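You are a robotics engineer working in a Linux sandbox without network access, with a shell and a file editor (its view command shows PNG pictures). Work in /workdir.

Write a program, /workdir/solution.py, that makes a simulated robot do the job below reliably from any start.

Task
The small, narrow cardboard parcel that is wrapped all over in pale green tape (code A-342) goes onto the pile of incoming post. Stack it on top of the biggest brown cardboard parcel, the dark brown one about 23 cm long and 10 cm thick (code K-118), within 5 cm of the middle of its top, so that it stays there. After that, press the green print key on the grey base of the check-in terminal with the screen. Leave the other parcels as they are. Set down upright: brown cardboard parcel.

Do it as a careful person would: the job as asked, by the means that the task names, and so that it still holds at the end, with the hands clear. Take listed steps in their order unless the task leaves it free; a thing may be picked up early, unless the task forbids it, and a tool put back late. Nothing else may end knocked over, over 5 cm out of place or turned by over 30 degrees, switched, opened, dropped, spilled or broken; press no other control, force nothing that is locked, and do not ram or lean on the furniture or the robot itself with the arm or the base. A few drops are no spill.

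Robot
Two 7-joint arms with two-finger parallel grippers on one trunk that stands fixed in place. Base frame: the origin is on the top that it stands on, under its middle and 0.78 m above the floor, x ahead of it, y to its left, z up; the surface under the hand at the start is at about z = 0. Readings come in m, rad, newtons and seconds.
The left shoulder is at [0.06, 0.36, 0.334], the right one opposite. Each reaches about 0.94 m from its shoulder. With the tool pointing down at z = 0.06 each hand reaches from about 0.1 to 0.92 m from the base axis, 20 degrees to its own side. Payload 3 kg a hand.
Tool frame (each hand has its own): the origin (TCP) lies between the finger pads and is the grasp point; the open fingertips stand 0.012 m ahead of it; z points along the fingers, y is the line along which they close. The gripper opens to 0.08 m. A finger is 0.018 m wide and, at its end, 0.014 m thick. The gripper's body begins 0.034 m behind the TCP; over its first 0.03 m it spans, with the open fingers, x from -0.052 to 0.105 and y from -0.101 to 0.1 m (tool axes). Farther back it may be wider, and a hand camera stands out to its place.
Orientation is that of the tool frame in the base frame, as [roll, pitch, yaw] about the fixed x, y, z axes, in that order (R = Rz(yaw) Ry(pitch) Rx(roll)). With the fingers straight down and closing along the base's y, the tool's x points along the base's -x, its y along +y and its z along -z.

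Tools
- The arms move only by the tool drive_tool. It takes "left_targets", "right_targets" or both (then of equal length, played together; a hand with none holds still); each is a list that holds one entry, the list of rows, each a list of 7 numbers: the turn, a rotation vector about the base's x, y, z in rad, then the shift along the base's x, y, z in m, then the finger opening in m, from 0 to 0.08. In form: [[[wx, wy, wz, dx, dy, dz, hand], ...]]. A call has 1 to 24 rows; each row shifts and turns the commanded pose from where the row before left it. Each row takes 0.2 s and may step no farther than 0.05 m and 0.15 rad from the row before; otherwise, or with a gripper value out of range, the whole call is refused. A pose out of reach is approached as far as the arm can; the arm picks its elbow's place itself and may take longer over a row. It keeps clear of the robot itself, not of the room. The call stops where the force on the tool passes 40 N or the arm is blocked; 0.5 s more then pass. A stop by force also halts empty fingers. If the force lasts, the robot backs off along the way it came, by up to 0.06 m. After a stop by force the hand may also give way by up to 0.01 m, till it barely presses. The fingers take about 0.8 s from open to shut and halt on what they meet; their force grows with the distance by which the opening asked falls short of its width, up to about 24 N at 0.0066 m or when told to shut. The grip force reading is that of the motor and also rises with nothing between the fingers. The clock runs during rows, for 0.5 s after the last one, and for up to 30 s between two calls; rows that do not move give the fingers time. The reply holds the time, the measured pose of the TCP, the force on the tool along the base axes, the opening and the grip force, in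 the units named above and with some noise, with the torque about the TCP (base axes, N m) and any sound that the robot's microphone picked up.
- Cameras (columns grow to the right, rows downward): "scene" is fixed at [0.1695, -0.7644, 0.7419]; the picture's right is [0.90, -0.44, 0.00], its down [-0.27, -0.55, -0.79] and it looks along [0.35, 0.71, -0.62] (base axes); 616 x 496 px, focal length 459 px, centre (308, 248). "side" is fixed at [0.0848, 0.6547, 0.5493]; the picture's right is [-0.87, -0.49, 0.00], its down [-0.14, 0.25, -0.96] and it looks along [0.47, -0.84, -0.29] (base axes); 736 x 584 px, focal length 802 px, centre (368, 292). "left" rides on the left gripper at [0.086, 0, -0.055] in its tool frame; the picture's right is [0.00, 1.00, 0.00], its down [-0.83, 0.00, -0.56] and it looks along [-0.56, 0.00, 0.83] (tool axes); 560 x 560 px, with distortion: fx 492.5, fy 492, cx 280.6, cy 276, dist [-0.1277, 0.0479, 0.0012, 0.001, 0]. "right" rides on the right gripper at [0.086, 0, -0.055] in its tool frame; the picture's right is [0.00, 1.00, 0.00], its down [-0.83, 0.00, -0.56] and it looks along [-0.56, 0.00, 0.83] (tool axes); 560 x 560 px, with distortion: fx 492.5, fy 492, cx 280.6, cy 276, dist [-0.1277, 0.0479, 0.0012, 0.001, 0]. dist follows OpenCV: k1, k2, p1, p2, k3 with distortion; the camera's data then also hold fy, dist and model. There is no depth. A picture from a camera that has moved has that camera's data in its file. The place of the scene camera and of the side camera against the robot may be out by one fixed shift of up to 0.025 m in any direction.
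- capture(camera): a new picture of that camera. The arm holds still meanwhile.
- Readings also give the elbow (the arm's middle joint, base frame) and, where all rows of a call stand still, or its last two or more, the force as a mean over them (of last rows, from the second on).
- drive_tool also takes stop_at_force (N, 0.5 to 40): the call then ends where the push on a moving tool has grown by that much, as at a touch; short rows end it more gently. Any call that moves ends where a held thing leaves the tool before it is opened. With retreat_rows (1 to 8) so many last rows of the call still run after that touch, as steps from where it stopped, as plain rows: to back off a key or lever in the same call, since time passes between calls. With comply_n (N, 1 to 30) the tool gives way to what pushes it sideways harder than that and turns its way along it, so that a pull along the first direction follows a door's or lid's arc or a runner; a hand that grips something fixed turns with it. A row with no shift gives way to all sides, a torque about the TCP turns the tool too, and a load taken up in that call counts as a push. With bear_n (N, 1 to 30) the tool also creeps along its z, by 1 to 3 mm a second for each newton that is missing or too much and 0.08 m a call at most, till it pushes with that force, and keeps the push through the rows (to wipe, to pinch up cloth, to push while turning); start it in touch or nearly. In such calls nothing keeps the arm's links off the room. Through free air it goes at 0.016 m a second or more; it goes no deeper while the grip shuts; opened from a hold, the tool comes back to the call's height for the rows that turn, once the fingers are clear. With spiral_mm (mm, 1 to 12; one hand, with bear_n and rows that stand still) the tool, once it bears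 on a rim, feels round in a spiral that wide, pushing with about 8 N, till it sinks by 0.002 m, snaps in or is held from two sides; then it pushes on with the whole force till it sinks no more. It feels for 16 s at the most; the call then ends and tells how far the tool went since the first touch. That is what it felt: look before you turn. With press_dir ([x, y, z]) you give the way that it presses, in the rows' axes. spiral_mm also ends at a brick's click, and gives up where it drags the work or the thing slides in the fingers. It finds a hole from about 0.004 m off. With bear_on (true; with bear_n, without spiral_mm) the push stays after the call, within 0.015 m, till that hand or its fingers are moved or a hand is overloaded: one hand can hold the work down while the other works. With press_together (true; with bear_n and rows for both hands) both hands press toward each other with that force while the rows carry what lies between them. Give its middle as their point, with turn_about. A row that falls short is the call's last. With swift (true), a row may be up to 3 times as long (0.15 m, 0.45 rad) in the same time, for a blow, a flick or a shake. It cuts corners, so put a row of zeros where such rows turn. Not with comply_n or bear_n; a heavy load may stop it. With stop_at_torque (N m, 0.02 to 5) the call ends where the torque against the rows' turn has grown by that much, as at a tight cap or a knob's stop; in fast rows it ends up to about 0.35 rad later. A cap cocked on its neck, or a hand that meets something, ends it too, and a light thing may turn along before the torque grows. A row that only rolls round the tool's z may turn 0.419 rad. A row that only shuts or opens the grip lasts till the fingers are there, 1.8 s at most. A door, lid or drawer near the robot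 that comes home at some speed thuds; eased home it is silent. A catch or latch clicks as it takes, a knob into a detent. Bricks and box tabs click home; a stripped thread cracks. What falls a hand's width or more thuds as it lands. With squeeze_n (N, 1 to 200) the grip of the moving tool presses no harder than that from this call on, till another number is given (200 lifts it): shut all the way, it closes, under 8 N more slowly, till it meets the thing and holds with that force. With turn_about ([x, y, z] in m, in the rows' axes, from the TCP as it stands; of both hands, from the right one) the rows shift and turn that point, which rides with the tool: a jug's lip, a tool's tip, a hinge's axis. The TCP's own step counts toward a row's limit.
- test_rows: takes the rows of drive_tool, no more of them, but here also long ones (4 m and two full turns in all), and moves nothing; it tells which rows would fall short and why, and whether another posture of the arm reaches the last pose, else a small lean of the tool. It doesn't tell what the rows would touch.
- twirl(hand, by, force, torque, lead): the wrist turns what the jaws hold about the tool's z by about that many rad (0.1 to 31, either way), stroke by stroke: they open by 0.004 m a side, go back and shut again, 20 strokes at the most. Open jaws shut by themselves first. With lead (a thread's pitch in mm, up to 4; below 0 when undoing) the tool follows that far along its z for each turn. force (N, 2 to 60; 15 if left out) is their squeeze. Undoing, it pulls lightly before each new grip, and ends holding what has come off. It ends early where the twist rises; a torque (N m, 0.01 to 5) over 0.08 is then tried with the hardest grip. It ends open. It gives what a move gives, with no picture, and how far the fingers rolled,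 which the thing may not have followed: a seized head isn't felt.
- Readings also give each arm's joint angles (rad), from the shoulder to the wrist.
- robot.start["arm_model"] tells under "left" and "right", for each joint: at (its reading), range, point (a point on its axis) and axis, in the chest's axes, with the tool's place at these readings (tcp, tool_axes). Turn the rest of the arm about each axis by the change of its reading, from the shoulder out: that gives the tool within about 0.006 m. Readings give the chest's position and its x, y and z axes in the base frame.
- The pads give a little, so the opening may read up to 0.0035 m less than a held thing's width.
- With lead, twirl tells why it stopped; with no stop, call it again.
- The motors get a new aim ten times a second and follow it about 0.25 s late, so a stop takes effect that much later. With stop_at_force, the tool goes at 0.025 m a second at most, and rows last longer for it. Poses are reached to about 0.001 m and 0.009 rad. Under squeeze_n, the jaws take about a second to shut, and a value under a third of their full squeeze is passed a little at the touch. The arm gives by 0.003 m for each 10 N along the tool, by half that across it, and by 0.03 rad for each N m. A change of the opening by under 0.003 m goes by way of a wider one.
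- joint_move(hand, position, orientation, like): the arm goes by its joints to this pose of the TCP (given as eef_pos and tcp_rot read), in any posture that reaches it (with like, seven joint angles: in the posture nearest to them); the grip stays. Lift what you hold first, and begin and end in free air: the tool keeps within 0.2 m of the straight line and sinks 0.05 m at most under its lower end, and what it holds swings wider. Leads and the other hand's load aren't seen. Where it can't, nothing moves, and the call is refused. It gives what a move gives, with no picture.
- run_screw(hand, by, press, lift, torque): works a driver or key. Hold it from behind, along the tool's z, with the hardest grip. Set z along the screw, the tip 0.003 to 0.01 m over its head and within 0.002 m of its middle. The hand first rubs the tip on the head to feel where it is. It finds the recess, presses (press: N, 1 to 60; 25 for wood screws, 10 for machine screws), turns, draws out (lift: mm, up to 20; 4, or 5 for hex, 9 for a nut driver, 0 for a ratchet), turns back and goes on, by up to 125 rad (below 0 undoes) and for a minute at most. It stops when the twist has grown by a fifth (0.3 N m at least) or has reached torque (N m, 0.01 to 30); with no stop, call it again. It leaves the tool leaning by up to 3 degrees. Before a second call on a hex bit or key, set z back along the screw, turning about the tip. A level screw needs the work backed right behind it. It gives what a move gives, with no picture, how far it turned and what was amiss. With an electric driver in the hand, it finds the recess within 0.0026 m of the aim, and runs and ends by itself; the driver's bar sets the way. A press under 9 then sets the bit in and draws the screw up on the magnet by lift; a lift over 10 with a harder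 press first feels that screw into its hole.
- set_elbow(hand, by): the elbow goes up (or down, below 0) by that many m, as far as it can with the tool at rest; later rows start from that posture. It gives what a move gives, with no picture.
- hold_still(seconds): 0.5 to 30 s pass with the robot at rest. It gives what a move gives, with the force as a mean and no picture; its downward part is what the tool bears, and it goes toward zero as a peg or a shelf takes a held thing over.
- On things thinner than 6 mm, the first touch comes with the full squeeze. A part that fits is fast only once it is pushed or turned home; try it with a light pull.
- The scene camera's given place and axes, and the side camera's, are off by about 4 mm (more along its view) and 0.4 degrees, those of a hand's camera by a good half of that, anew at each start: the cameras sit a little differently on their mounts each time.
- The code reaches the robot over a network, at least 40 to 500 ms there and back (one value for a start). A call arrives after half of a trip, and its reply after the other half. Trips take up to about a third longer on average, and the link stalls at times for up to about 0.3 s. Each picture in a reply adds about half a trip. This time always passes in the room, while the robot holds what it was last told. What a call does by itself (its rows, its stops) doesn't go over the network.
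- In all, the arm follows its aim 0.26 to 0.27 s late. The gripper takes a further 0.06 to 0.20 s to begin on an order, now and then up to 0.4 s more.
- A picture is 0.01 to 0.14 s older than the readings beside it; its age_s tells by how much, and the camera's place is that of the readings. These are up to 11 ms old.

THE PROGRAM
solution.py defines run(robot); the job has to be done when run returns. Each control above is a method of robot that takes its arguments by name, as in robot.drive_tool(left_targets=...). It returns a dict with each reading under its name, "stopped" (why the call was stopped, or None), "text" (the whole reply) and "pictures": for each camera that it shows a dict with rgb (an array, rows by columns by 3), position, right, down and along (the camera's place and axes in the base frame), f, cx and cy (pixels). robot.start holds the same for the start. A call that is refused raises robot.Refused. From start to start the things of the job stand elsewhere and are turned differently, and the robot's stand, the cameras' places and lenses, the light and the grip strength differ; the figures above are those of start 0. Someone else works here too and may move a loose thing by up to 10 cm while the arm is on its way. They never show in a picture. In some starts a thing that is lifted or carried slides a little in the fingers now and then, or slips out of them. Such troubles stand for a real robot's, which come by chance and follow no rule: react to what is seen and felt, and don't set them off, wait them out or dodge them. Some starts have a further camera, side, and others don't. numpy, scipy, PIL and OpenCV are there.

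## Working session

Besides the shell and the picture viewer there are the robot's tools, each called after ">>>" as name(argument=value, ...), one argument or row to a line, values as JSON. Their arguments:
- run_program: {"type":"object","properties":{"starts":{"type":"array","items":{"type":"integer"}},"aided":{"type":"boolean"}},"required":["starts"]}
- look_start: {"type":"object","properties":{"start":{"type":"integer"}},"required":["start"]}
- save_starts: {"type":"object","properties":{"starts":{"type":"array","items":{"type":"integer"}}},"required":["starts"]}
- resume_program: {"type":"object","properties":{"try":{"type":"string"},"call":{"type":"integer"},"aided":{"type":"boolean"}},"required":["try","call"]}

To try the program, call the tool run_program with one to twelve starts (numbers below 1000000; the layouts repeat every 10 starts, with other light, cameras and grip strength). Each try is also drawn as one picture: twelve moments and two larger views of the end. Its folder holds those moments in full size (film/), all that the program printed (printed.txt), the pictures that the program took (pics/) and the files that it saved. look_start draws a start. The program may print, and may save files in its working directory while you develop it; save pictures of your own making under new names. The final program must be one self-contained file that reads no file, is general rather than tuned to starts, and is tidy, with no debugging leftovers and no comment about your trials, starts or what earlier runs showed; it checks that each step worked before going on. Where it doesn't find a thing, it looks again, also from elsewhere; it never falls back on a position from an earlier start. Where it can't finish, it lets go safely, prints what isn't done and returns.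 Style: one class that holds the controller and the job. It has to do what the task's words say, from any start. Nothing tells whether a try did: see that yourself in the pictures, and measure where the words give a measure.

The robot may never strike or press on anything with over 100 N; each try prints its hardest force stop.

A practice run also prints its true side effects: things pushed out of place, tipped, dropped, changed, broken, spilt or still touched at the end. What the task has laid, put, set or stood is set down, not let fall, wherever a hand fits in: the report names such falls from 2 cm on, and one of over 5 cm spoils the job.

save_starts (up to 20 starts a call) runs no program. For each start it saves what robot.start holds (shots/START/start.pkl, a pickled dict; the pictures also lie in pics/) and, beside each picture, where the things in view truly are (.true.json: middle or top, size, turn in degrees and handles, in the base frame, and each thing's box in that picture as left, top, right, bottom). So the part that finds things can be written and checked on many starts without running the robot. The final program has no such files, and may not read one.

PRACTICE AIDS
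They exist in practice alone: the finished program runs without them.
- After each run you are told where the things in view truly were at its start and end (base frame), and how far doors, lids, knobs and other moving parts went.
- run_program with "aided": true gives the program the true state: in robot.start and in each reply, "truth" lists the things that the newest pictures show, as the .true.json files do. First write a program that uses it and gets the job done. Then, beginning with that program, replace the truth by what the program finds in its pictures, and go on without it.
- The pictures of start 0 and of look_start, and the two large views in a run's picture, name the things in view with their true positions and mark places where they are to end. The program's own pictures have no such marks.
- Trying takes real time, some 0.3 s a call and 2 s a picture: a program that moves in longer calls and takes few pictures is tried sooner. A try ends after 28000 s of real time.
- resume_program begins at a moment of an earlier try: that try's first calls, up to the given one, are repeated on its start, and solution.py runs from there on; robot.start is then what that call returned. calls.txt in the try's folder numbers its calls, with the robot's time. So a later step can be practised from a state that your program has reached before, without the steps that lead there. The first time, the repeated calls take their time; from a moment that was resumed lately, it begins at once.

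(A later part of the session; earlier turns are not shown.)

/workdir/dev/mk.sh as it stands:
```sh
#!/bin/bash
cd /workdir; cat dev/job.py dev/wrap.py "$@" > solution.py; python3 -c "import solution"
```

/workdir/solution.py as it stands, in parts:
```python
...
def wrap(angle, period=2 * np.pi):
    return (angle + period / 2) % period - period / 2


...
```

>>> run_program(
  starts=[412,523,634,745,856,967,1078,1189,1290,1301,1408,1511],
)

```text
start 412: the program ran to its end; ended at 125 s after 63 calls; force stops 0; side effects: none; picture: runs/029_start412/film.png
truly, at the start (base frame, m): cardboard parcel middle [0.26, -0.291, 0.036], turned 102.0 degrees; cardboard parcel middle [0.607, 0.227, 0.196], turned -105.0 degrees; print key middle [0.532, -0.145, 0.049], slid to -0.0 (shut 0.0, open 0.003); large padded mailer middle [0.584, 0.254, 0.122], turned -95.0 degrees; padded mailer middle [0.609, 0.222, 0.118], turned -95.0 degrees; mode dial middle [0.548, -0.262, 0.054], turned to -40.0 degrees (shut -40.0, open 40.0); undo key middle [0.532, -0.192, 0.049], slid to -0.0 (shut 0.0, open 0.003); dark mailing bag middle [0.52, 0.306, 0.087], turned -74.0 degrees; parcel terminal plug middle [0.77, -0.38, 0.16], turned -90.0 degrees; terminal power switch middle [0.536, -0.08, 0.048], turned to 12.0 degrees (shut -12.0, open 12.0); scanner plug middle [0.635, -0.085, 0.069], turned -90.0 degrees; cardboard parcel middle [0.702, 0.115, 0.056], turned -86.0 degrees; feed key middle [0.555, -0.5, 0.08], slid to -0.0 (shut 0.0, open 0.003); printer lid middle [0.639, -0.47, 0.085], turned to -0.0 degrees (shut 0.0, open 105.0); cardboard parcel middle [0.589, 0.306, 0.035], turned -76.0 degrees
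truly, at the end (base frame, m): cardboard parcel middle [0.606, 0.224, 0.273], turned 75.0 degrees; cardboard parcel middle [0.607, 0.227, 0.196], turned -105.0 degrees; print key middle [0.532, -0.145, 0.049], slid to -0.0 (shut 0.0, open 0.003); large padded mailer middle [0.584, 0.254, 0.122], turned -95.0 degrees; padded mailer middle [0.609, 0.222, 0.118], turned -95.0 degrees; dark mailing bag middle [0.52, 0.306, 0.087], turned -74.0 degrees
truly, parts that move: print key slides from 0 (shut) to 3 (open) mm: -0 at the start, -0 to 3 on the way, -0 at the end; mode dial turns from -40 (shut) to 40 (open) degrees: -40 at the start, -40 to -40 on the way, -40 at the end; undo key slides from 0 (shut) to 3 (open) mm: -0 at the start, -0 to -0 on the way, -0 at the end; terminal power switch turns from -12 (shut) to 12 (open) degrees: 12 at the start, 12 to 12 on the way, 12 at the end; feed key slides from 0 (shut) to 3 (open) mm: -0 at the start, -0 to -0 on the way, -0 at the end; printer lid turns from 0 (shut) to 105 (open) degrees: -0 at the start, -0 to -0 on the way, -0 at the end
Done: the green parcel stands on the brown one and the print key was pressed.

start 523: the program ran to its end; ended at 95 s after 62 calls; force stops 0; side effects: none; picture: runs/029_start523/film.png
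truly, at the start (base frame, m): cardboard parcel middle [0.327, -0.303, 0.036], turned -102.0 degrees; cardboard parcel middle [0.607, 0.227, 0.196], turned -105.0 degrees; print key middle [0.532, -0.145, 0.049], slid to -0.0 (shut 0.0, open 0.003); large padded mailer middle [0.584, 0.254, 0.122], turned -95.0 degrees; padded mailer middle [0.609, 0.222, 0.118], turned -95.0 degrees; parcel terminal plug middle [0.77, -0.38, 0.16], turned -90.0 degrees; dark mailing bag middle [0.52, 0.306, 0.087], turned -74.0 degrees; printer lid middle [0.639, -0.47, 0.085], turned to -0.0 degrees (shut 0.0, open 105.0); mode dial middle [0.548, -0.262, 0.054], turned to -40.0 degrees (shut -40.0, open 40.0); cardboard parcel middle [0.702, 0.115, 0.056], turned -86.0 degrees; feed key middle [0.555, -0.5, 0.08], slid to -0.0 (shut 0.0, open 0.003); scanner plug middle [0.635, -0.085, 0.069], turned -90.0 degrees; terminal power switch middle [0.536, -0.08, 0.048], turned to 12.0 degrees (shut -12.0, open 12.0); undo key middle [0.532, -0.192, 0.049], slid to -0.0 (shut 0.0, open 0.003); padded mailer middle [0.446, 0.21, 0.007], turned -118.0 degrees; cardboard parcel middle [0.589, 0.306, 0.035], turned -76.0 degrees
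truly, at the end (base frame, m): cardboard parcel middle [0.605, 0.224, 0.273], turned -106.0 degrees; cardboard parcel middle [0.607, 0.227, 0.196], turned -105.0 degrees; print key middle [0.532, -0.145, 0.049], slid to -0.0 (shut 0.0, open 0.003); large padded mailer middle [0.584, 0.254, 0.122], turned -95.0 degrees; padded mailer middle [0.609, 0.222, 0.118], turned -95.0 degrees; dark mailing bag middle [0.52, 0.306, 0.087], turned -74.0 degrees
truly, parts that move: print key slides from 0 (shut) to 3 (open) mm: -0 at the start, -0 to 3 on the way, -0 at the end; printer lid turns from 0 (shut) to 105 (open) degrees: -0 at the start, -0 to -0 on the way, -0 at the end; mode dial turns from -40 (shut) to 40 (open) degrees: -40 at the start, -40 to -40 on the way, -40 at the end; feed key slides from 0 (shut) to 3 (open) mm: -0 at the start, -0 to -0 on the way, -0 at the end; terminal power switch turns from -12 (shut) to 12 (open) degrees: 12 at the start, 12 to 12 on the way, 12 at the end; undo key slides from 0 (shut) to 3 (open) mm: -0 at the start, -0 to -0 on the way, -0 at the end; parcel scale tare button slides from 0 (shut) to 2 (open) mm: -0 at the start, -0 to -0 on the way, -0 at the end
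Done: the green parcel stands on the brown one and the print key was pressed.

start 634: the program ran to its end; ended at 87 s after 55 calls; force stops 0; side effects: none; picture: runs/029_start634/film.png
truly, at the start (base frame, m): cardboard parcel middle [0.34, -0.271, 0.036], turned -141.0 degrees; cardboard parcel middle [0.607, 0.227, 0.196], turned -105.0 degrees; print key middle [0.532, -0.145, 0.049], slid to -0.0 (shut 0.0, open 0.003); large padded mailer middle [0.584, 0.254, 0.122], turned -95.0 degrees; padded mailer middle [0.609, 0.222, 0.118], turned -95.0 degrees; dark mailing bag middle [0.52, 0.306, 0.087], turned -74.0 degrees; mode dial middle [0.548, -0.262, 0.054], turned to -40.0 degrees (shut -40.0, open 40.0)
truly, at the end (base frame, m): cardboard parcel middle [0.603, 0.225, 0.273], turned -105.0 degrees; cardboard parcel middle [0.607, 0.227, 0.196], turned -105.0 degrees; print key middle [0.532, -0.145, 0.049], slid to -0.0 (shut 0.0, open 0.003); large padded mailer middle [0.584, 0.254, 0.122], turned -95.0 degrees; padded mailer middle [0.609, 0.222, 0.118], turned -95.0 degrees; dark mailing bag middle [0.52, 0.306, 0.087], turned -74.0 degrees
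truly, parts that move: print key slides from 0 (shut) to 3 (open) mm: -0 at the start, -0 to 3 on the way, -0 at the end; mode dial turns from -40 (shut) to 40 (open) degrees: -40 at the start, -40 to -40 on the way, -40 at the end; undo key slides from 0 (shut) to 3 (open) mm: -0 at the start, -0 to -0 on the way, -0 at the end; terminal power switch turns from -12 (shut) to 12 (open) degrees: 12 at the start, 12 to 12 on the way, 12 at the end; feed key slides from 0 (shut) to 3 (open) mm: -0 at the start, -0 to -0 on the way, -0 at the end; printer lid turns from 0 (shut) to 105 (open) degrees: -0 at the start, -0 to -0 on the way, -0 at the end; parcel scale tare button slides from 0 (shut) to 2 (open) mm: -0 at the start, -0 to -0 on the way, -0 at the end
Done: the green parcel stands on the brown one and the print key was pressed.

start 745: the program ran to its end; ended at 90 s after 55 calls; force stops 0; side effects: none; picture: runs/029_start745/film.png
truly, at the start (base frame, m): cardboard parcel middle [0.313, -0.379, 0.036], turned -157.0 degrees; cardboard parcel middle [0.607, 0.227, 0.196], turned -105.0 degrees; print key middle [0.532, -0.145, 0.049], slid to -0.0 (shut 0.0, open 0.003); large padded mailer middle [0.584, 0.254, 0.122], turned -95.0 degrees; padded mailer middle [0.609, 0.222, 0.118], turned -95.0 degrees; terminal power switch middle [0.536, -0.08, 0.048], turned to 12.0 degrees (shut -12.0, open 12.0); scanner plug middle [0.635, -0.085, 0.069], turned -90.0 degrees; dark mailing bag middle [0.52, 0.306, 0.087], turned -74.0 degrees; mode dial middle [0.548, -0.262, 0.054], turned to -40.0 degrees (shut -40.0, open 40.0); feed key middle [0.555, -0.5, 0.08], slid to -0.0 (shut 0.0, open 0.003); cardboard parcel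 middle [0.702, 0.115, 0.056], turned -86.0 degrees; undo key middle [0.532, -0.192, 0.049], slid to -0.0 (shut 0.0, open 0.003); parcel terminal plug middle [0.77, -0.38, 0.16], turned -90.0 degrees; scanner cord middle [0.33, 0.025, 0.01]
truly, at the end (base frame, m): cardboard parcel middle [0.603, 0.224, 0.273], turned -106.0 degrees; cardboard parcel middle [0.607, 0.227, 0.196], turned -106.0 degrees; print key middle [0.532, -0.145, 0.049], slid to -0.0 (shut 0.0, open 0.003); large padded mailer middle [0.584, 0.254, 0.122], turned -95.0 degrees; padded mailer middle [0.609, 0.222, 0.118], turned -95.0 degrees; dark mailing bag middle [0.52, 0.306, 0.087], turned -74.0 degrees
truly, parts that move: print key slides from 0 (shut) to 3 (open) mm: -0 at the start, -0 to 3 on the way, -0 at the end; terminal power switch turns from -12 (shut) to 12 (open) degrees: 12 at the start, 12 to 12 on the way, 12 at the end; mode dial turns from -40 (shut) to 40 (open) degrees: -40 at the start, -40 to -40 on the way, -40 at the end; feed key slides from 0 (shut) to 3 (open) mm: -0 at the start, -0 to -0 on the way, -0 at the end; undo key slides from 0 (shut) to 3 (open) mm: -0 at the start, -0 to -0 on the way, -0 at the end; printer lid turns from 0 (shut) to 105 (open) degrees: -0 at the start, -0 to -0 on the way, -0 at the end; parcel scale tare button slides from 0 (shut) to 2 (open) mm: -0 at the start, -0 to -0 on the way, -0 at the end
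Done: the green parcel stands on the brown one and the print key was pressed.

start 856: the program ran to its end; ended at 161 s after 86 calls; force stops 0; side effects: none; picture: runs/029_start856/film.png
truly, at the start (base frame, m): cardboard parcel middle [0.324, -0.219, 0.036], turned 9.0 degrees; cardboard parcel middle [0.607, 0.227, 0.196], turned -105.0 degrees; print key middle [0.532, -0.145, 0.049], slid to -0.0 (shut 0.0, open 0.003); parcel terminal plug middle [0.77, -0.38, 0.16], turned -90.0 degrees; large padded mailer middle [0.584, 0.254, 0.122], turned -95.0 degrees; padded mailer middle [0.609, 0.222, 0.118], turned -95.0 degrees; printer lid middle [0.639, -0.47, 0.085], turned to -0.0 degrees (shut 0.0, open 105.0); mode dial middle [0.548, -0.262, 0.054], turned to -40.0 degrees (shut -40.0, open 40.0); feed key middle [0.555, -0.5, 0.08], slid to -0.0 (shut 0.0, open 0.003)
truly, at the end (base frame, m): cardboard parcel middle [0.604, 0.222, 0.273], turned 74.0 degrees; cardboard parcel middle [0.607, 0.227, 0.196], turned -105.0 degrees; print key middle [0.532, -0.145, 0.049], slid to -0.0 (shut 0.0, open 0.003); large padded mailer middle [0.584, 0.254, 0.122], turned -95.0 degrees; padded mailer middle [0.609, 0.222, 0.118], turned -95.0 degrees; dark mailing bag middle [0.52, 0.306, 0.087], turned -74.0 degrees
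truly, parts that move: print key slides from 0 (shut) to 3 (open) mm: -0 at the start, -0 to 3 on the way, -0 at the end; printer lid turns from 0 (shut) to 105 (open) degrees: -0 at the start, -0 to -0 on the way, -0 at the end; mode dial turns from -40 (shut) to 40 (open) degrees: -40 at the start, -40 to -40 on the way, -40 at the end; feed key slides from 0 (shut) to 3 (open) mm: -0 at the start, -0 to -0 on the way, -0 at the end; undo key slides from 0 (shut) to 3 (open) mm: -0 at the start, -0 to -0 on the way, -0 at the end; terminal power switch turns from -12 (shut) to 12 (open) degrees: 12 at the start, 12 to 12 on the way, 12 at the end
Done: the green parcel stands on the brown one and the print key was pressed.

start 967: the program ran to its end; ended at 167 s after 90 calls; force stops 0; side effects: none; picture: runs/029_start967/film.png
truly, at the start (base frame, m): cardboard parcel middle [0.285, -0.417, 0.036], turned 138.0 degrees; cardboard parcel middle [0.607, 0.227, 0.196], turned -105.0 degrees; print key middle [0.532, -0.145, 0.049], slid to -0.0 (shut 0.0, open 0.003); parcel terminal plug middle [0.77, -0.38, 0.16], turned -90.0 degrees; printer lid middle [0.639, -0.47, 0.085], turned to -0.0 degrees (shut 0.0, open 105.0); mode dial middle [0.548, -0.262, 0.054], turned to -40.0 degrees (shut -40.0, open 40.0); feed key middle [0.555, -0.5, 0.08], slid to -0.0 (shut 0.0, open 0.003); large padded mailer middle [0.584, 0.254, 0.122], turned -95.0 degrees
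truly, at the end (base frame, m): cardboard parcel middle [0.6, 0.224, 0.273], turned -105.0 degrees; cardboard parcel middle [0.607, 0.227, 0.196], turned -106.0 degrees; print key middle [0.532, -0.145, 0.049], slid to -0.0 (shut 0.0, open 0.003); large padded mailer middle [0.584, 0.254, 0.122], turned -95.0 degrees; padded mailer middle [0.609, 0.222, 0.118], turned -95.0 degrees; dark mailing bag middle [0.52, 0.306, 0.087], turned -74.0 degrees
truly, parts that move: print key slides from 0 (shut) to 3 (open) mm: -0 at the start, -0 to 3 on the way, -0 at the end; printer lid turns from 0 (shut) to 105 (open) degrees: -0 at the start, -0 to -0 on the way, -0 at the end; mode dial turns from -40 (shut) to 40 (open) degrees: -40 at the start, -40 to -40 on the way, -40 at the end; feed key slides from 0 (shut) to 3 (open) mm: -0 at the start, -0 to -0 on the way, -0 at the end; undo key slides from 0 (shut) to 3 (open) mm: -0 at the start, -0 to -0 on the way, -0 at the end; terminal power switch turns from -12 (shut) to 12 (open) degrees: 12 at the start, 12 to 12 on the way, 12 at the end; parcel scale tare button slides from 0 (shut) to 2 (open) mm: -0 at the start, -0 to -0 on the way, -0 at the end
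Done: the green parcel stands on the brown one and the print key was pressed.

start 1078: the program ran to its end; ended at 98 s after 56 calls; force stops 0; side effects: none; picture: runs/029_start1078/film.png
truly, at the start (base frame, m): cardboard parcel middle [0.216, -0.212, 0.036], turned -166.0 degrees; cardboard parcel middle [0.607, 0.277, 0.196], turned -105.0 degrees; print key middle [0.532, -0.095, 0.049], slid to -0.0 (shut 0.0, open 0.003); large padded mailer middle [0.584, 0.304, 0.122], turned -95.0 degrees; padded mailer middle [0.609, 0.272, 0.118], turned -95.0 degrees; dark mailing bag middle [0.52, 0.356, 0.087], turned -74.0 degrees
truly, at the end (base frame, m): cardboard parcel middle [0.605, 0.278, 0.274], turned -105.0 degrees; cardboard parcel middle [0.607, 0.277, 0.196], turned -105.0 degrees; print key middle [0.532, -0.095, 0.049], slid to -0.0 (shut 0.0, open 0.003); large padded mailer middle [0.584, 0.304, 0.122], turned -95.0 degrees; padded mailer middle [0.609, 0.272, 0.118], turned -95.0 degrees; dark mailing bag middle [0.52, 0.356, 0.087], turned -74.0 degrees; rubber stamp middle [0.31, -0.86, 0.129], turned -80.0 degrees
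truly, parts that move: print key slides from 0 (shut) to 3 (open) mm: -0 at the start, -0 to 3 on the way, -0 at the end; feed key slides from 0 (shut) to 3 (open) mm: -0 at the start, -0 to -0 on the way, -0 at the end; mode dial turns from -40 (shut) to 40 (open) degrees: -40 at the start, -40 to -40 on the way, -40 at the end; terminal power switch turns from -12 (shut) to 12 (open) degrees: 12 at the start, 12 to 12 on the way, 12 at the end; undo key slides from 0 (shut) to 3 (open) mm: -0 at the start, -0 to -0 on the way, -0 at the end; parcel scale tare button slides from 0 (shut) to 2 (open) mm: -0 at the start, -0 to -0 on the way, -0 at the end; printer lid turns from 0 (shut) to 105 (open) degrees: -0 at the start, -0 to -0 on the way, -0 at the end
Done: the green parcel stands on the brown one and the print key was pressed.

start 1189: the program ran to its end; ended at 105 s after 55 calls; force stops 0; side effects: none; picture: runs/029_start1189/film.png
truly, at the start (base frame, m): cardboard parcel middle [0.296, -0.291, 0.036], turned -124.0 degrees; cardboard parcel middle [0.607, 0.227, 0.196], turned -105.0 degrees; print key middle [0.532, -0.145, 0.049], slid to -0.0 (shut 0.0, open 0.003); large padded mailer middle [0.584, 0.254, 0.122], turned -95.0 degrees; padded mailer middle [0.609, 0.222, 0.118], turned -95.0 degrees; dark mailing bag middle [0.52, 0.306, 0.087], turned -74.0 degrees; cardboard parcel middle [0.702, 0.115, 0.056], turned -86.0 degrees; cardboard parcel middle [0.589, 0.306, 0.035], turned -76.0 degrees; cardboard parcel middle [0.702, 0.355, 0.056], turned -98.0 degrees; cardboard parcel middle [0.442, 0.317, 0.04], turned -65.0 degrees
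truly, at the end (base frame, m): cardboard parcel middle [0.605, 0.224, 0.273], turned -105.0 degrees; cardboard parcel middle [0.607, 0.227, 0.196], turned -105.0 degrees; print key middle [0.532, -0.145, 0.049], slid to -0.0 (shut 0.0, open 0.003); large padded mailer middle [0.584, 0.254, 0.122], turned -95.0 degrees; padded mailer middle [0.609, 0.222, 0.118], turned -95.0 degrees; dark mailing bag middle [0.52, 0.306, 0.087], turned -74.0 degrees
truly, parts that move: print key slides from 0 (shut) to 3 (open) mm: -0 at the start, -0 to 3 on the way, -0 at the end; mode dial turns from -40 (shut) to 40 (open) degrees: -40 at the start, -40 to -40 on the way, -40 at the end; undo key slides from 0 (shut) to 3 (open) mm: -0 at the start, -0 to -0 on the way, -0 at the end; terminal power switch turns from -12 (shut) to 12 (open) degrees: 12 at the start, 12 to 12 on the way, 12 at the end; feed key slides from 0 (shut) to 3 (open) mm: -0 at the start, -0 to -0 on the way, -0 at the end; printer lid turns from 0 (shut) to 105 (open) degrees: -0 at the start, -0 to -0 on the way, -0 at the end
Done: the green parcel stands on the brown one and the print key was pressed.

start 1290: the program ran to its end; ended at 341 s after 262 calls; force stops 1, the hardest at 40 N; side effects: none; picture: runs/029_start1290/film.png
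truly, at the start (base frame, m): cardboard parcel middle [0.32, -0.404, 0.036], turned -75.0 degrees; cardboard parcel middle [0.607, 0.177, 0.196], turned -105.0 degrees; print key middle [0.532, -0.195, 0.049], slid to -0.0 (shut 0.0, open 0.003); large padded mailer middle [0.584, 0.204, 0.122], turned -95.0 degrees; padded mailer middle [0.609, 0.172, 0.118], turned -95.0 degrees; parcel terminal plug middle [0.77, -0.43, 0.16], turned -90.0 degrees; feed key middle [0.555, -0.55, 0.08], slid to -0.0 (shut 0.0, open 0.003); printer lid middle [0.639, -0.52, 0.085], turned to -0.0 degrees (shut 0.0, open 105.0); dark mailing bag middle [0.52, 0.256, 0.087], turned -74.0 degrees; mode dial middle [0.548, -0.312, 0.054], turned to -40.0 degrees (shut -40.0, open 40.0)
truly, at the end (base frame, m): cardboard parcel middle [0.608, 0.171, 0.273], turned 75.0 degrees; cardboard parcel middle [0.607, 0.177, 0.196], turned -105.0 degrees; print key middle [0.532, -0.195, 0.049], slid to -0.0 (shut 0.0, open 0.003); large padded mailer middle [0.584, 0.204, 0.122], turned -95.0 degrees; padded mailer middle [0.609, 0.172, 0.118], turned -95.0 degrees; dark mailing bag middle [0.52, 0.256, 0.087], turned -74.0 degrees
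truly, parts that move: print key slides from 0 (shut) to 3 (open) mm: -0 at the start, -0 to 3 on the way, -0 at the end; feed key slides from 0 (shut) to 3 (open) mm: -0 at the start, -0 to -0 on the way, -0 at the end; printer lid turns from 0 (shut) to 105 (open) degrees: -0 at the start, -0 to -0 on the way, -0 at the end; mode dial turns from -40 (shut) to 40 (open) degrees: -40 at the start, -40 to -40 on the way, -40 at the end; undo key slides from 0 (shut) to 3 (open) mm: -0 at the start, -0 to -0 on the way, -0 at the end; terminal power switch turns from -12 (shut) to 12 (open) degrees: 12 at the start, 12 to 12 on the way, 12 at the end; parcel scale tare button slides from 0 (shut) to 2 (open) mm: -0 at the start, -0 to -0 on the way, -0 at the end
Done: the green parcel stands on the brown one and the print key was pressed.

start 1301: the program ran to its end; ended at 109 s after 121 calls; force stops 0; side effects: none; picture: runs/029_start1301/film.png
truly, at the start (base frame, m): cardboard parcel middle [0.234, -0.271, 0.036], turned -159.0 degrees; cardboard parcel middle [0.607, 0.227, 0.196], turned -105.0 degrees; print key middle [0.532, -0.145, 0.049], slid to -0.0 (shut 0.0, open 0.003); large padded mailer middle [0.584, 0.254, 0.122], turned -95.0 degrees; padded mailer middle [0.609, 0.222, 0.118], turned -95.0 degrees; dark mailing bag middle [0.52, 0.306, 0.087], turned -74.0 degrees; cardboard parcel middle [0.702, 0.115, 0.056], turned -86.0 degrees
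truly, at the end (base frame, m): cardboard parcel middle [0.607, 0.224, 0.273], turned -106.0 degrees; cardboard parcel middle [0.607, 0.227, 0.196], turned -105.0 degrees; print key middle [0.532, -0.145, 0.049], slid to -0.0 (shut 0.0, open 0.003); large padded mailer middle [0.584, 0.254, 0.122], turned -95.0 degrees; padded mailer middle [0.609, 0.222, 0.118], turned -95.0 degrees; dark mailing bag middle [0.52, 0.306, 0.087], turned -74.0 degrees
truly, parts that move: print key slides from 0 (shut) to 3 (open) mm: -0 at the start, -0 to 3 on the way, -0 at the end; mode dial turns from -40 (shut) to 40 (open) degrees: -40 at the start, -40 to -40 on the way, -40 at the end; undo key slides from 0 (shut) to 3 (open) mm: -0 at the start, -0 to -0 on the way, -0 at the end; terminal power switch turns from -12 (shut) to 12 (open) degrees: 12 at the start, 12 to 12 on the way, 12 at the end; feed key slides from 0 (shut) to 3 (open) mm: -0 at the start, -0 to -0 on the way, -0 at the end; printer lid turns from 0 (shut) to 105 (open) degrees: -0 at the start, -0 to -0 on the way, -0 at the end
Done: the green parcel stands on the brown one and the print key was pressed.

start 1408: the program ran to its end; ended at 101 s after 63 calls; force stops 0; side effects: none; picture: runs/029_start1408/film.png
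truly, at the start (base frame, m): cardboard parcel middle [0.216, -0.212, 0.036], turned -166.0 degrees; cardboard parcel middle [0.607, 0.277, 0.196], turned -105.0 degrees; print key middle [0.532, -0.095, 0.049], slid to -0.0 (shut 0.0, open 0.003); large padded mailer middle [0.584, 0.304, 0.122], turned -95.0 degrees; parcel terminal plug middle [0.77, -0.33, 0.16], turned -90.0 degrees; padded mailer middle [0.609, 0.272, 0.118], turned -95.0 degrees; dark mailing bag middle [0.52, 0.356, 0.087], turned -74.0 degrees; printer lid middle [0.639, -0.42, 0.085], turned to -0.0 degrees (shut 0.0, open 105.0)
truly, at the end (base frame, m): cardboard parcel middle [0.603, 0.276, 0.274], turned -106.0 degrees; cardboard parcel middle [0.607, 0.277, 0.196], turned -105.0 degrees; print key middle [0.532, -0.095, 0.049], slid to -0.0 (shut 0.0, open 0.003); large padded mailer middle [0.584, 0.304, 0.122], turned -95.0 degrees; padded mailer middle [0.609, 0.272, 0.118], turned -95.0 degrees; dark mailing bag middle [0.52, 0.356, 0.087], turned -74.0 degrees; rubber stamp middle [0.31, -0.86, 0.129], turned -80.0 degrees
truly, parts that move: print key slides from 0 (shut) to 3 (open) mm: -0 at the start, -0 to 3 on the way, -0 at the end; printer lid turns from 0 (shut) to 105 (open) degrees: -0 at the start, -0 to -0 on the way, -0 at the end; feed key slides from 0 (shut) to 3 (open) mm: -0 at the start, -0 to -0 on the way, -0 at the end; mode dial turns from -40 (shut) to 40 (open) degrees: -40 at the start, -40 to -40 on the way, -40 at the end; terminal power switch turns from -12 (shut) to 12 (open) degrees: 12 at the start, 12 to 12 on the way, 12 at the end; undo key slides from 0 (shut) to 3 (open) mm: -0 at the start, -0 to -0 on the way, -0 at the end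; parcel scale tare button slides from 0 (shut) to 2 (open) mm: -0 at the start, -0 to -0 on the way, -0 at the end
Done: the green parcel stands on the brown one and the print key was pressed.

start 1511: the program ran to its end; ended at 99 s after 118 calls; force stops 0; side effects: none; picture: runs/029_start1511/film.png
truly, at the start (base frame, m): cardboard parcel middle [0.234, -0.271, 0.036], turned -159.0 degrees; cardboard parcel middle [0.607, 0.227, 0.196], turned -105.0 degrees; print key middle [0.532, -0.145, 0.049], slid to -0.0 (shut 0.0, open 0.003); large padded mailer middle [0.584, 0.254, 0.122], turned -95.0 degrees; padded mailer middle [0.609, 0.222, 0.118], turned -95.0 degrees; cardboard parcel middle [0.702, 0.115, 0.056], turned -86.0 degrees; mode dial middle [0.548, -0.262, 0.054], turned to -40.0 degrees (shut -40.0, open 40.0); parcel terminal plug middle [0.77, -0.38, 0.16], turned -90.0 degrees; feed key middle [0.555, -0.5, 0.08], slid to -0.0 (shut 0.0, open 0.003); undo key middle [0.532, -0.192, 0.049], slid to -0.0 (shut 0.0, open 0.003); scanner plug middle [0.635, -0.085, 0.069], turned -90.0 degrees; dark mailing bag middle [0.52, 0.306, 0.087], turned -74.0 degrees; printer lid middle [0.639, -0.47, 0.085], turned to -0.0 degrees (shut 0.0, open 105.0)
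truly, at the end (base frame, m): cardboard parcel middle [0.604, 0.223, 0.273], turned -105.0 degrees; cardboard parcel middle [0.607, 0.227, 0.196], turned -106.0 degrees; print key middle [0.532, -0.145, 0.049], slid to -0.0 (shut 0.0, open 0.003); large padded mailer middle [0.584, 0.254, 0.122], turned -95.0 degrees; padded mailer middle [0.609, 0.222, 0.118], turned -95.0 degrees; dark mailing bag middle [0.52, 0.306, 0.087], turned -74.0 degrees
truly, parts that move: print key slides from 0 (shut) to 3 (open) mm: -0 at the start, -0 to 3 on the way, -0 at the end; mode dial turns from -40 (shut) to 40 (open) degrees: -40 at the start, -40 to -40 on the way, -40 at the end; feed key slides from 0 (shut) to 3 (open) mm: -0 at the start, -0 to -0 on the way, -0 at the end; undo key slides from 0 (shut) to 3 (open) mm: -0 at the start, -0 to -0 on the way, -0 at the end; printer lid turns from 0 (shut) to 105 (open) degrees: -0 at the start, -0 to -0 on the way, -0 at the end; terminal power switch turns from -12 (shut) to 12 (open) degrees: 12 at the start, 12 to 12 on the way, 12 at the end
Done: the green parcel stands on the brown one and the print key was pressed.
```

View /workdir/runs/029_start1290/film.png

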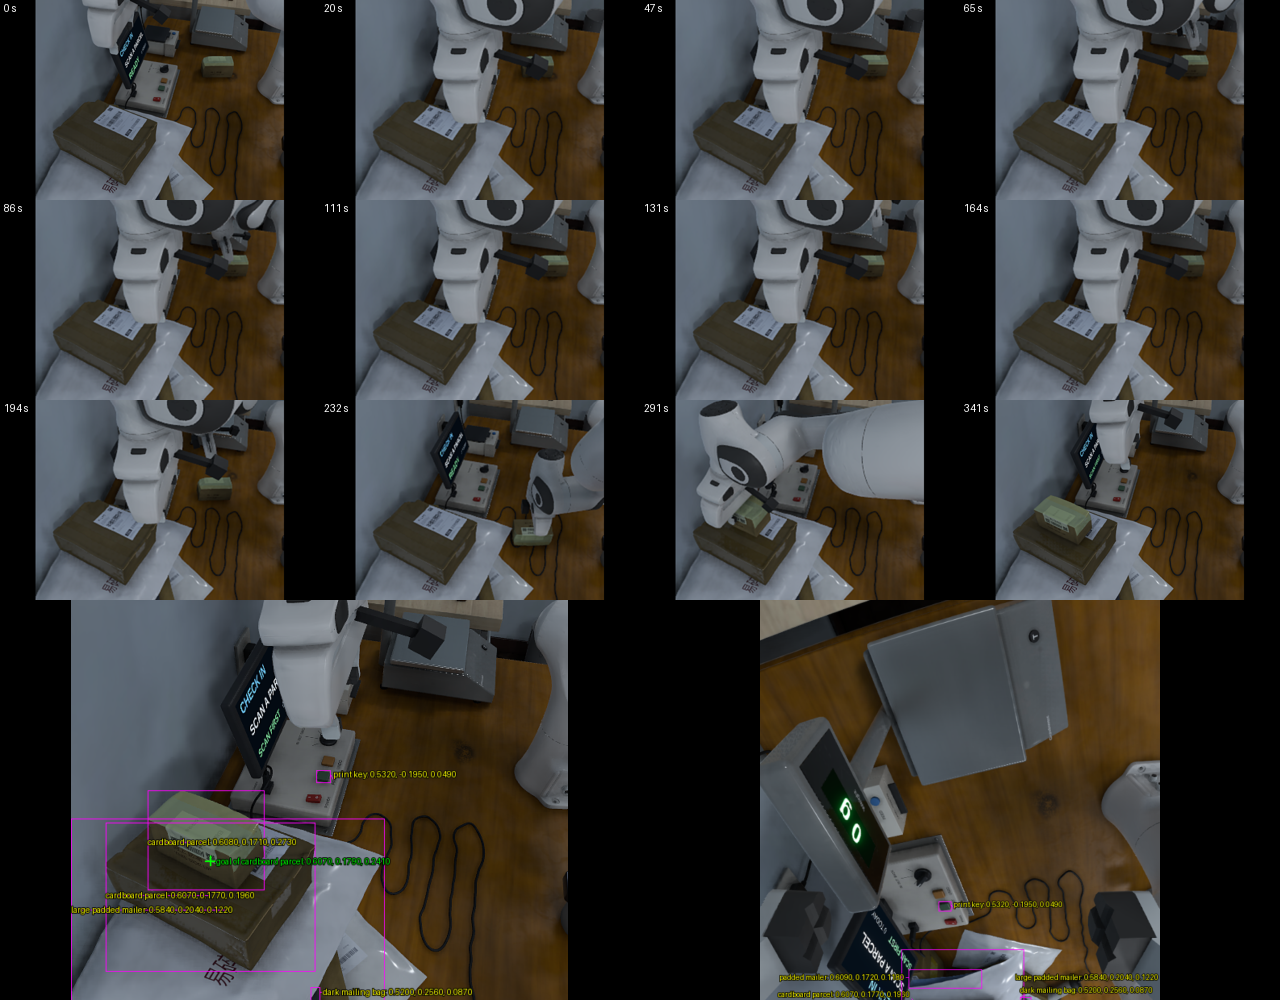

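```bash
cd /workdir; awk '{printf "%s:%s:%s ", $1,$2,substr($4,1,1); for(i=5;i<=NF;i++) printf "%s ", $i} END{print ""}' runs/029_start1290/calls.txt; ls runs/029_start1290/pics | grep png | tr '\n' ' '; echo; cat dev/wrap.py; cat dev/mont.py; cat dev/res.py
```

```text
1:3.1:d 2:4.7:d 3:5.0:c 4:6.5:d 5:6.7:c 6:8.3:d 7:8.6:c 8:10.6:d 9:14.2:d 10:14.5:c 11:18.6:d 12:18.9:t 13:19.2:t 14:19.4:t 15:19.8:t 16:20.0:t 17:20.4:t 18:20.6:t 19:21.0:t 20:21.3:t 21:21.7:t 22:22.0:t 23:22.3:t 24:22.6:t 25:22.8:t 26:23.1:t 27:23.4:t 28:26.5:d 29:28.8:d 30:29.1:c 31:31.0:d 32:31.3:c 33:33.2:d 34:33.5:c 35:36.3:d 36:39.5:d 37:39.8:t 38:40.0:t 39:40.4:t 40:40.6:t 41:41.0:t 42:41.2:t 43:41.5:t 44:41.8:t 45:42.1:t 46:42.3:t 47:42.6:t 48:42.9:t 49:43.2:t 50:43.5:t 51:43.8:t 52:46.8:d 53:49.2:d 54:49.5:c 55:51.3:d 56:51.7:c 57:53.1:d 58:56.1:d 59:58.1:d 60:59.1:d 61:60.4:d 62:62.2:d 63:64.0:d 64:65.2:d 65:65.5:c 66:68.5:d 67:71.6:d 68:71.9:t 69:72.2:t 70:72.5:t 71:72.8:t 72:73.1:t 73:73.4:t 74:73.7:t 75:74.0:t 76:74.3:t 77:74.7:t 78:74.9:t 79:75.2:t 80:75.5:t 81:75.9:t 82:76.2:t 83:79.3:d 84:81.7:d 85:82.1:c 86:83.9:d 87:84.2:c 88:85.6:d 89:88.8:d 90:90.7:d 91:91.7:d 92:93.0:d 93:94.6:d 94:96.2:d 95:97.4:d 96:97.7:c 97:100.7:d 98:103.6:d 99:103.9:t 100:104.2:t 101:104.5:t 102:104.8:t 103:105.1:t 104:105.4:t 105:105.6:t 106:105.9:t 107:106.3:t 108:106.5:t 109:106.8:t 110:107.1:t 111:107.4:t 112:107.7:t 113:108.0:t 114:111.0:d 115:113.6:d 116:113.9:c 117:115.6:d 118:115.9:c 119:117.3:d 120:120.1:d 121:122.0:d 122:123.8:d 123:125.0:d 124:126.4:d 125:128.1:d 126:129.8:d 127:131.0:d 128:131.2:c 129:133.7:d 130:136.9:d 131:137.2:t 132:137.5:t 133:137.9:t 134:138.2:t 135:138.5:t 136:138.8:t 137:139.1:t 138:139.3:t 139:142.3:d 140:144.8:d 141:145.1:c 142:146.9:d 143:147.2:c 144:149.0:d 145:151.9:d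 146:153.2:d 147:155.0:d 148:156.2:d 149:156.5:c 150:159.3:d 151:162.3:d 152:162.7:t 153:162.9:t 154:163.2:t 155:163.5:t 156:163.8:t 157:164.1:t 158:164.4:t 159:164.7:t 160:165.0:t 161:165.3:t 162:165.5:t 163:165.8:t 164:166.2:t 165:166.5:t 166:166.8:t 167:167.1:t 168:170.2:d 169:172.4:d 170:172.7:c 171:174.5:d 172:174.7:c 173:176.2:d 174:179.5:d 175:181.4:d 176:183.8:d 177:187.1:d 178:189.0:d 179:190.7:d 180:192.4:d 181:193.6:d 182:193.9:c 183:196.7:d 184:199.7:d 185:200.0:t 186:202.6:d 187:205.2:d 188:205.4:c 189:207.2:d 190:207.7:c 191:209.2:d 192:212.4:d 193:214.1:d 194:215.7:d 195:219.1:d 196:220.5:d 197:222.2:d 198:224.1:d 199:225.3:d 200:225.6:c 201:226.7:t 202:227.9:d 203:230.0:d 204:230.2:c 205:232.0:d 206:232.3:c 207:233.7:d 208:236.9:d 209:238.9:d 210:240.7:d 211:245.5:d 212:250.5:d 213:254.1:d 214:256.6:d 215:257.9:d 216:259.4:d 217:260.6:d 218:260.9:c 219:262.0:t 220:266.3:d 221:270.2:d 222:270.4:c 223:272.4:d 224:272.7:c 225:274.2:d 226:277.4:d 227:279.4:d 228:281.0:d 229:285.9:d 230:287.1:d 231:291.3:d 232:291.6:c 233:295.8:d 234:297.0:d 235:298.8:d 236:300.0:d 237:300.3:c 238:302.5:d 239:302.7:c 240:304.3:d 241:304.5:c 242:307.1:d 243:310.5:d 244:310.7:c 245:312.7:d 246:313.0:c 247:315.0:d 248:315.4:c 249:317.0:d 250:317.3:c 251:319.3:d 252:321.6:d 253:326.0:d 254:328.5:d 255:330.3:d 256:332.9:d 257:336.0:d 258:336.3:c 259:338.3:d 260:338.7:c 261:340.2:d 262:340.5:c 
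000_left.png 000_right.png 000_scene.png 000_side.png 003_left.png 006_left.png 008_left.png 012_right.png 034_right.png 036_right.png 039_right.png 061_right.png 063_right.png 075_right.png 097_right.png 099_right.png 111_right.png 133_right.png 135_right.png 148_right.png 162_right.png 165_right.png 172_right.png 195_right.png 197_right.png 209_right.png 216_left.png 218_left.png 229_left.png 233_left.png 236_left.png 250_left.png 254_left.png 256_left.png 266_right.png 271_left.png 273_left.png 275_left.png 279_right.png 281_right.png 283_right.png 285_right.png 294_left.png 296_left.png 298_left.png 


# ======================= development wrapper =======================
import pickle as _pk, sys as _sys, traceback as _tb
_LOG=[]
def L(*a): _LOG.append(' '.join(str(x) for x in a))
def _f(v,n=3): return '('+' '.join(('%.'+str(n)+'f')%x for x in v)+')'
def _caller():
    f=_sys._getframe(2); names=[]
    while f and len(names)<3:
        n=f.f_code.co_name
        if n not in('move','travel','drive','feel','look','<genexpr>','<listcomp>'): names.append(n)
        f=f.f_back
    return names[0]
_T={}
def _truth(r):
    for t in r.get('truth') or []:
        k=None
        if t['name']=='cardboard parcel' and abs(t['size'][0]-.067)<.002: k='g'
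        if t['name']=='cardboard parcel' and t['size'][1]>.2: k='b'
        if t['name']=='print key': k='k'
        if k:
            o=_T.get(k); t.setdefault('yaw',0); t.setdefault('tilt',0)
            if not o or norm(np.subtract(t['centre'],o['centre']))>.004 or abs(t['yaw']-o['yaw'])>2 or abs(t['tilt']-o['tilt'])>2: L('  TRUE',k,t['centre'],t['yaw'],t['tilt'])
            _T[k]=t
def _err(b,k):
    if b is None: return 'NONE'
    s='%s %.0f misfit %.1f fill %.2f%s%s'%(_f(b.top),np.degrees(b.yaw),b.misfit*1e3,b.filled,' FALLEN'*bool(b.fallen),' ASLANT %.0f'%np.degrees(np.arccos(b.turn[2,2])) if is_aslant(b) else '')
    if k in _T:
        t=_T[k]; h=np.radians(t['yaw']+90); h=b.yaw if t['tilt']>10 else h; d=b.top-t['centre']-b.turn[:,2]*(.0355 if k=='g' else .042)
        s+=' ERR along %.1f lat %.1f z %.1f yaw %.1f'%(1e3*d@level(h),1e3*d@level(h+np.pi/2),1e3*d[2],np.degrees(wrap(b.yaw-h,np.pi)))
    return s
_sg,_sb=see_green,see_brown
def see_green(*a,**k):
    b=_sg(*a,**k); L('  see_green',_err(b,'g')); return b
def see_brown(*a,**k):
    b=_sb(*a,**k); L('  see_brown',_err(b,'b')); return b
class Dev(ParcelJob):
    shots=[]; ntest=0
    def drive(s,hand,rows,**o):
        ok=ParcelJob.drive(s,hand,rows,**o); n=s.now
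        heard=[l for l in n['text'].split('\n') if 'heard' in l]
        L('%5.1f'%n['time_s'],_caller(),hand[0],len(rows),_f(n[hand+'_eef_pos']),'w %.4f'%n[hand+'_gripper_width'],'F',_f(n[hand+'_wrist_force'],1),'T',_f(n[hand+'_ft_torque'],2),'q',_f(n[hand+'_joint angles'],1),*heard,'miss',_f(1e3*(s.measured(hand)-rows[-1]),0),('STOP '+n['stopped'][:110]) if n['stopped'] else '')
        return ok
    def move(s,hand,*g,**k):
        ok=ParcelJob.move(s,hand,*g,**k)
        if not ok: L('  SHORT of',_f(g[-1]),'at',_f(s.aim[hand]), '' if s.now['stopped'] else [l[:200] for l in s.now['text'].split('\n') if 'short' in l])
        return ok
    def look(s,hand):
        r=s.robot.capture(camera=hand); tag=_caller(); L('  look',hand[0],tag,'#%d'%len(s.shots)); _truth(r)
        s.shots.append((tag,hand,r['pictures'][hand],r.get('truth'),{k:v for k,v in s.now.items() if k not in('pictures','truth','text','arm_model')}))
        return r['pictures'][hand]
    def reaches(s,*a): s.ntest+=1; return super().reaches(*a)
    def choose_grasp(s,p):
        s.ntest=0; g=super().choose_grasp(p); L('  GRASP',{k:(round(float(v),2) if not isinstance(v,str) else v) for k,v in vars(g).items() if k not in('depth','hang','flip')} if g else None,'tests',s.ntest); return g
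    def measure_brown(s,*a,**k):
        b=super().measure_brown(*a,**k); L('  measure_brown',_err(b,'b')); return b
    def look_at_stack(s):
        b=super().look_at_stack(); L('  look_at_stack',_err(b,'g')); return b
    def find_key(s):
        k=super().find_key(); L('  key',_f(k),'ERR '+_f(1e3*(k-_T['k']['centre']-UP*.005),1) if 'k' in _T else ''); return k
def run(robot):
    _LOG.clear(); _T.clear(); Dev.shots=[]; _truth(robot.start)
    try: Dev(robot).run()
    except Exception: L(_tb.format_exc()); print(_tb.format_exc()[-400:])
    finally:
        open('log.txt','w').write('\n'.join(_LOG)+'\n'); _pk.dump(Dev.shots,open('shots.pkl','wb'))
import pickle, numpy as np, cv2,sys
def tile(ims,cols,w,h):
    out=[]
    for im in ims:
        s=min(w/im.shape[1],h/im.shape[0]); r=cv2.resize(im,None,fx=s,fy=s,interpolation=cv2.INTER_AREA)
        c=np.zeros((h,w,3),np.uint8); c[:r.shape[0],:r.shape[1]]=r[:h,:w]; out.append(c)
    while len(out)%cols: out.append(np.zeros((h,w,3),np.uint8))
    return np.vstack([np.hstack(out[i:i+cols]) for i in range(0,len(out),cols)])
if __name__=='__main__':
  for cam in ['scene','side','left','right']:
    for part in (0,1):
        ims=[]
        for s in range(part*10,part*10+10):
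            d=pickle.load(open(f'shots/{s}/start.pkl','rb'))
            if cam in d['pictures']:
                im=d['pictures'][cam]['rgb'][:,:,::-1].copy()
                cv2.putText(im,str(s),(5,30),0,1,(0,255,255),2); ims.append(im)
        cv2.imwrite(f'dev/m_{cam}{part}.png',tile(ims,4,500,420))

class Dev2(Dev):
    def work(s):
        s.last_place=np.array([.345,-.109,.26]); super().work()
Dev=Dev2
```

```bash
cd /workdir; python3 - <<'E'
s=open('dev/wrap.py').read()
i=s.find('\nclass Dev2')
if i>0: open('dev/wrap.py','w').write(s[:i]+'\n')
E
tail -5 dev/wrap.py; cp solution.py dev/final_v5.py; bash dev/mk.sh; wc -l solution.py
```

```text
    _LOG.clear(); _T.clear(); Dev.shots=[]; _truth(robot.start)
    try: Dev(robot).run()
    except Exception: L(_tb.format_exc()); print(_tb.format_exc()[-400:])
    finally:
        open('log.txt','w').write('\n'.join(_LOG)+'\n'); _pk.dump(Dev.shots,open('shots.pkl','wb'))
881 solution.py
```

>>> run_program(
  starts=[1290],
  aided=true,
)

```text
start 1290: the program ran to its end; ended at 160 s after 104 calls; force stops 0; side effects: none; picture: runs/030_start1290/film.png
truly, at the start (base frame, m): cardboard parcel middle [0.32, -0.404, 0.036], turned -75.0 degrees; cardboard parcel middle [0.607, 0.177, 0.196], turned -105.0 degrees; print key middle [0.532, -0.195, 0.049], slid to -0.0 (shut 0.0, open 0.003); large padded mailer middle [0.584, 0.204, 0.122], turned -95.0 degrees; padded mailer middle [0.609, 0.172, 0.118], turned -95.0 degrees; parcel terminal plug middle [0.77, -0.43, 0.16], turned -90.0 degrees; feed key middle [0.555, -0.55, 0.08], slid to -0.0 (shut 0.0, open 0.003); printer lid middle [0.639, -0.52, 0.085], turned to -0.0 degrees (shut 0.0, open 105.0); dark mailing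 bag middle [0.52, 0.256, 0.087], turned -74.0 degrees; mode dial middle [0.548, -0.312, 0.054], turned to -40.0 degrees (shut -40.0, open 40.0)
truly, at the end (base frame, m): cardboard parcel middle [0.606, 0.172, 0.273], turned 75.0 degrees; cardboard parcel middle [0.607, 0.177, 0.196], turned -106.0 degrees; print key middle [0.532, -0.195, 0.049], slid to -0.0 (shut 0.0, open 0.003); large padded mailer middle [0.584, 0.204, 0.122], turned -95.0 degrees; padded mailer middle [0.609, 0.172, 0.118], turned -95.0 degrees; dark mailing bag middle [0.52, 0.256, 0.087], turned -74.0 degrees
truly, parts that move: print key slides from 0 (shut) to 3 (open) mm: -0 at the start, -0 to 3 on the way, -0 at the end; feed key slides from 0 (shut) to 3 (open) mm: -0 at the start, -0 to -0 on the way, -0 at the end; printer lid turns from 0 (shut) to 105 (open) degrees: -0 at the start, -0 to -0 on the way, -0 at the end; mode dial turns from -40 (shut) to 40 (open) degrees: -40 at the start, -40 to -40 on the way, -40 at the end; undo key slides from 0 (shut) to 3 (open) mm: -0 at the start, -0 to -0 on the way, -0 at the end; terminal power switch turns from -12 (shut) to 12 (open) degrees: 12 at the start, 12 to 12 on the way, 12 at the end; parcel scale tare button slides from 0 (shut) to 2 (open) mm: -0 at the start, -0 to -0 on the way, -0 at the end
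Done: the green parcel stands on the brown one and the print key was pressed.
```

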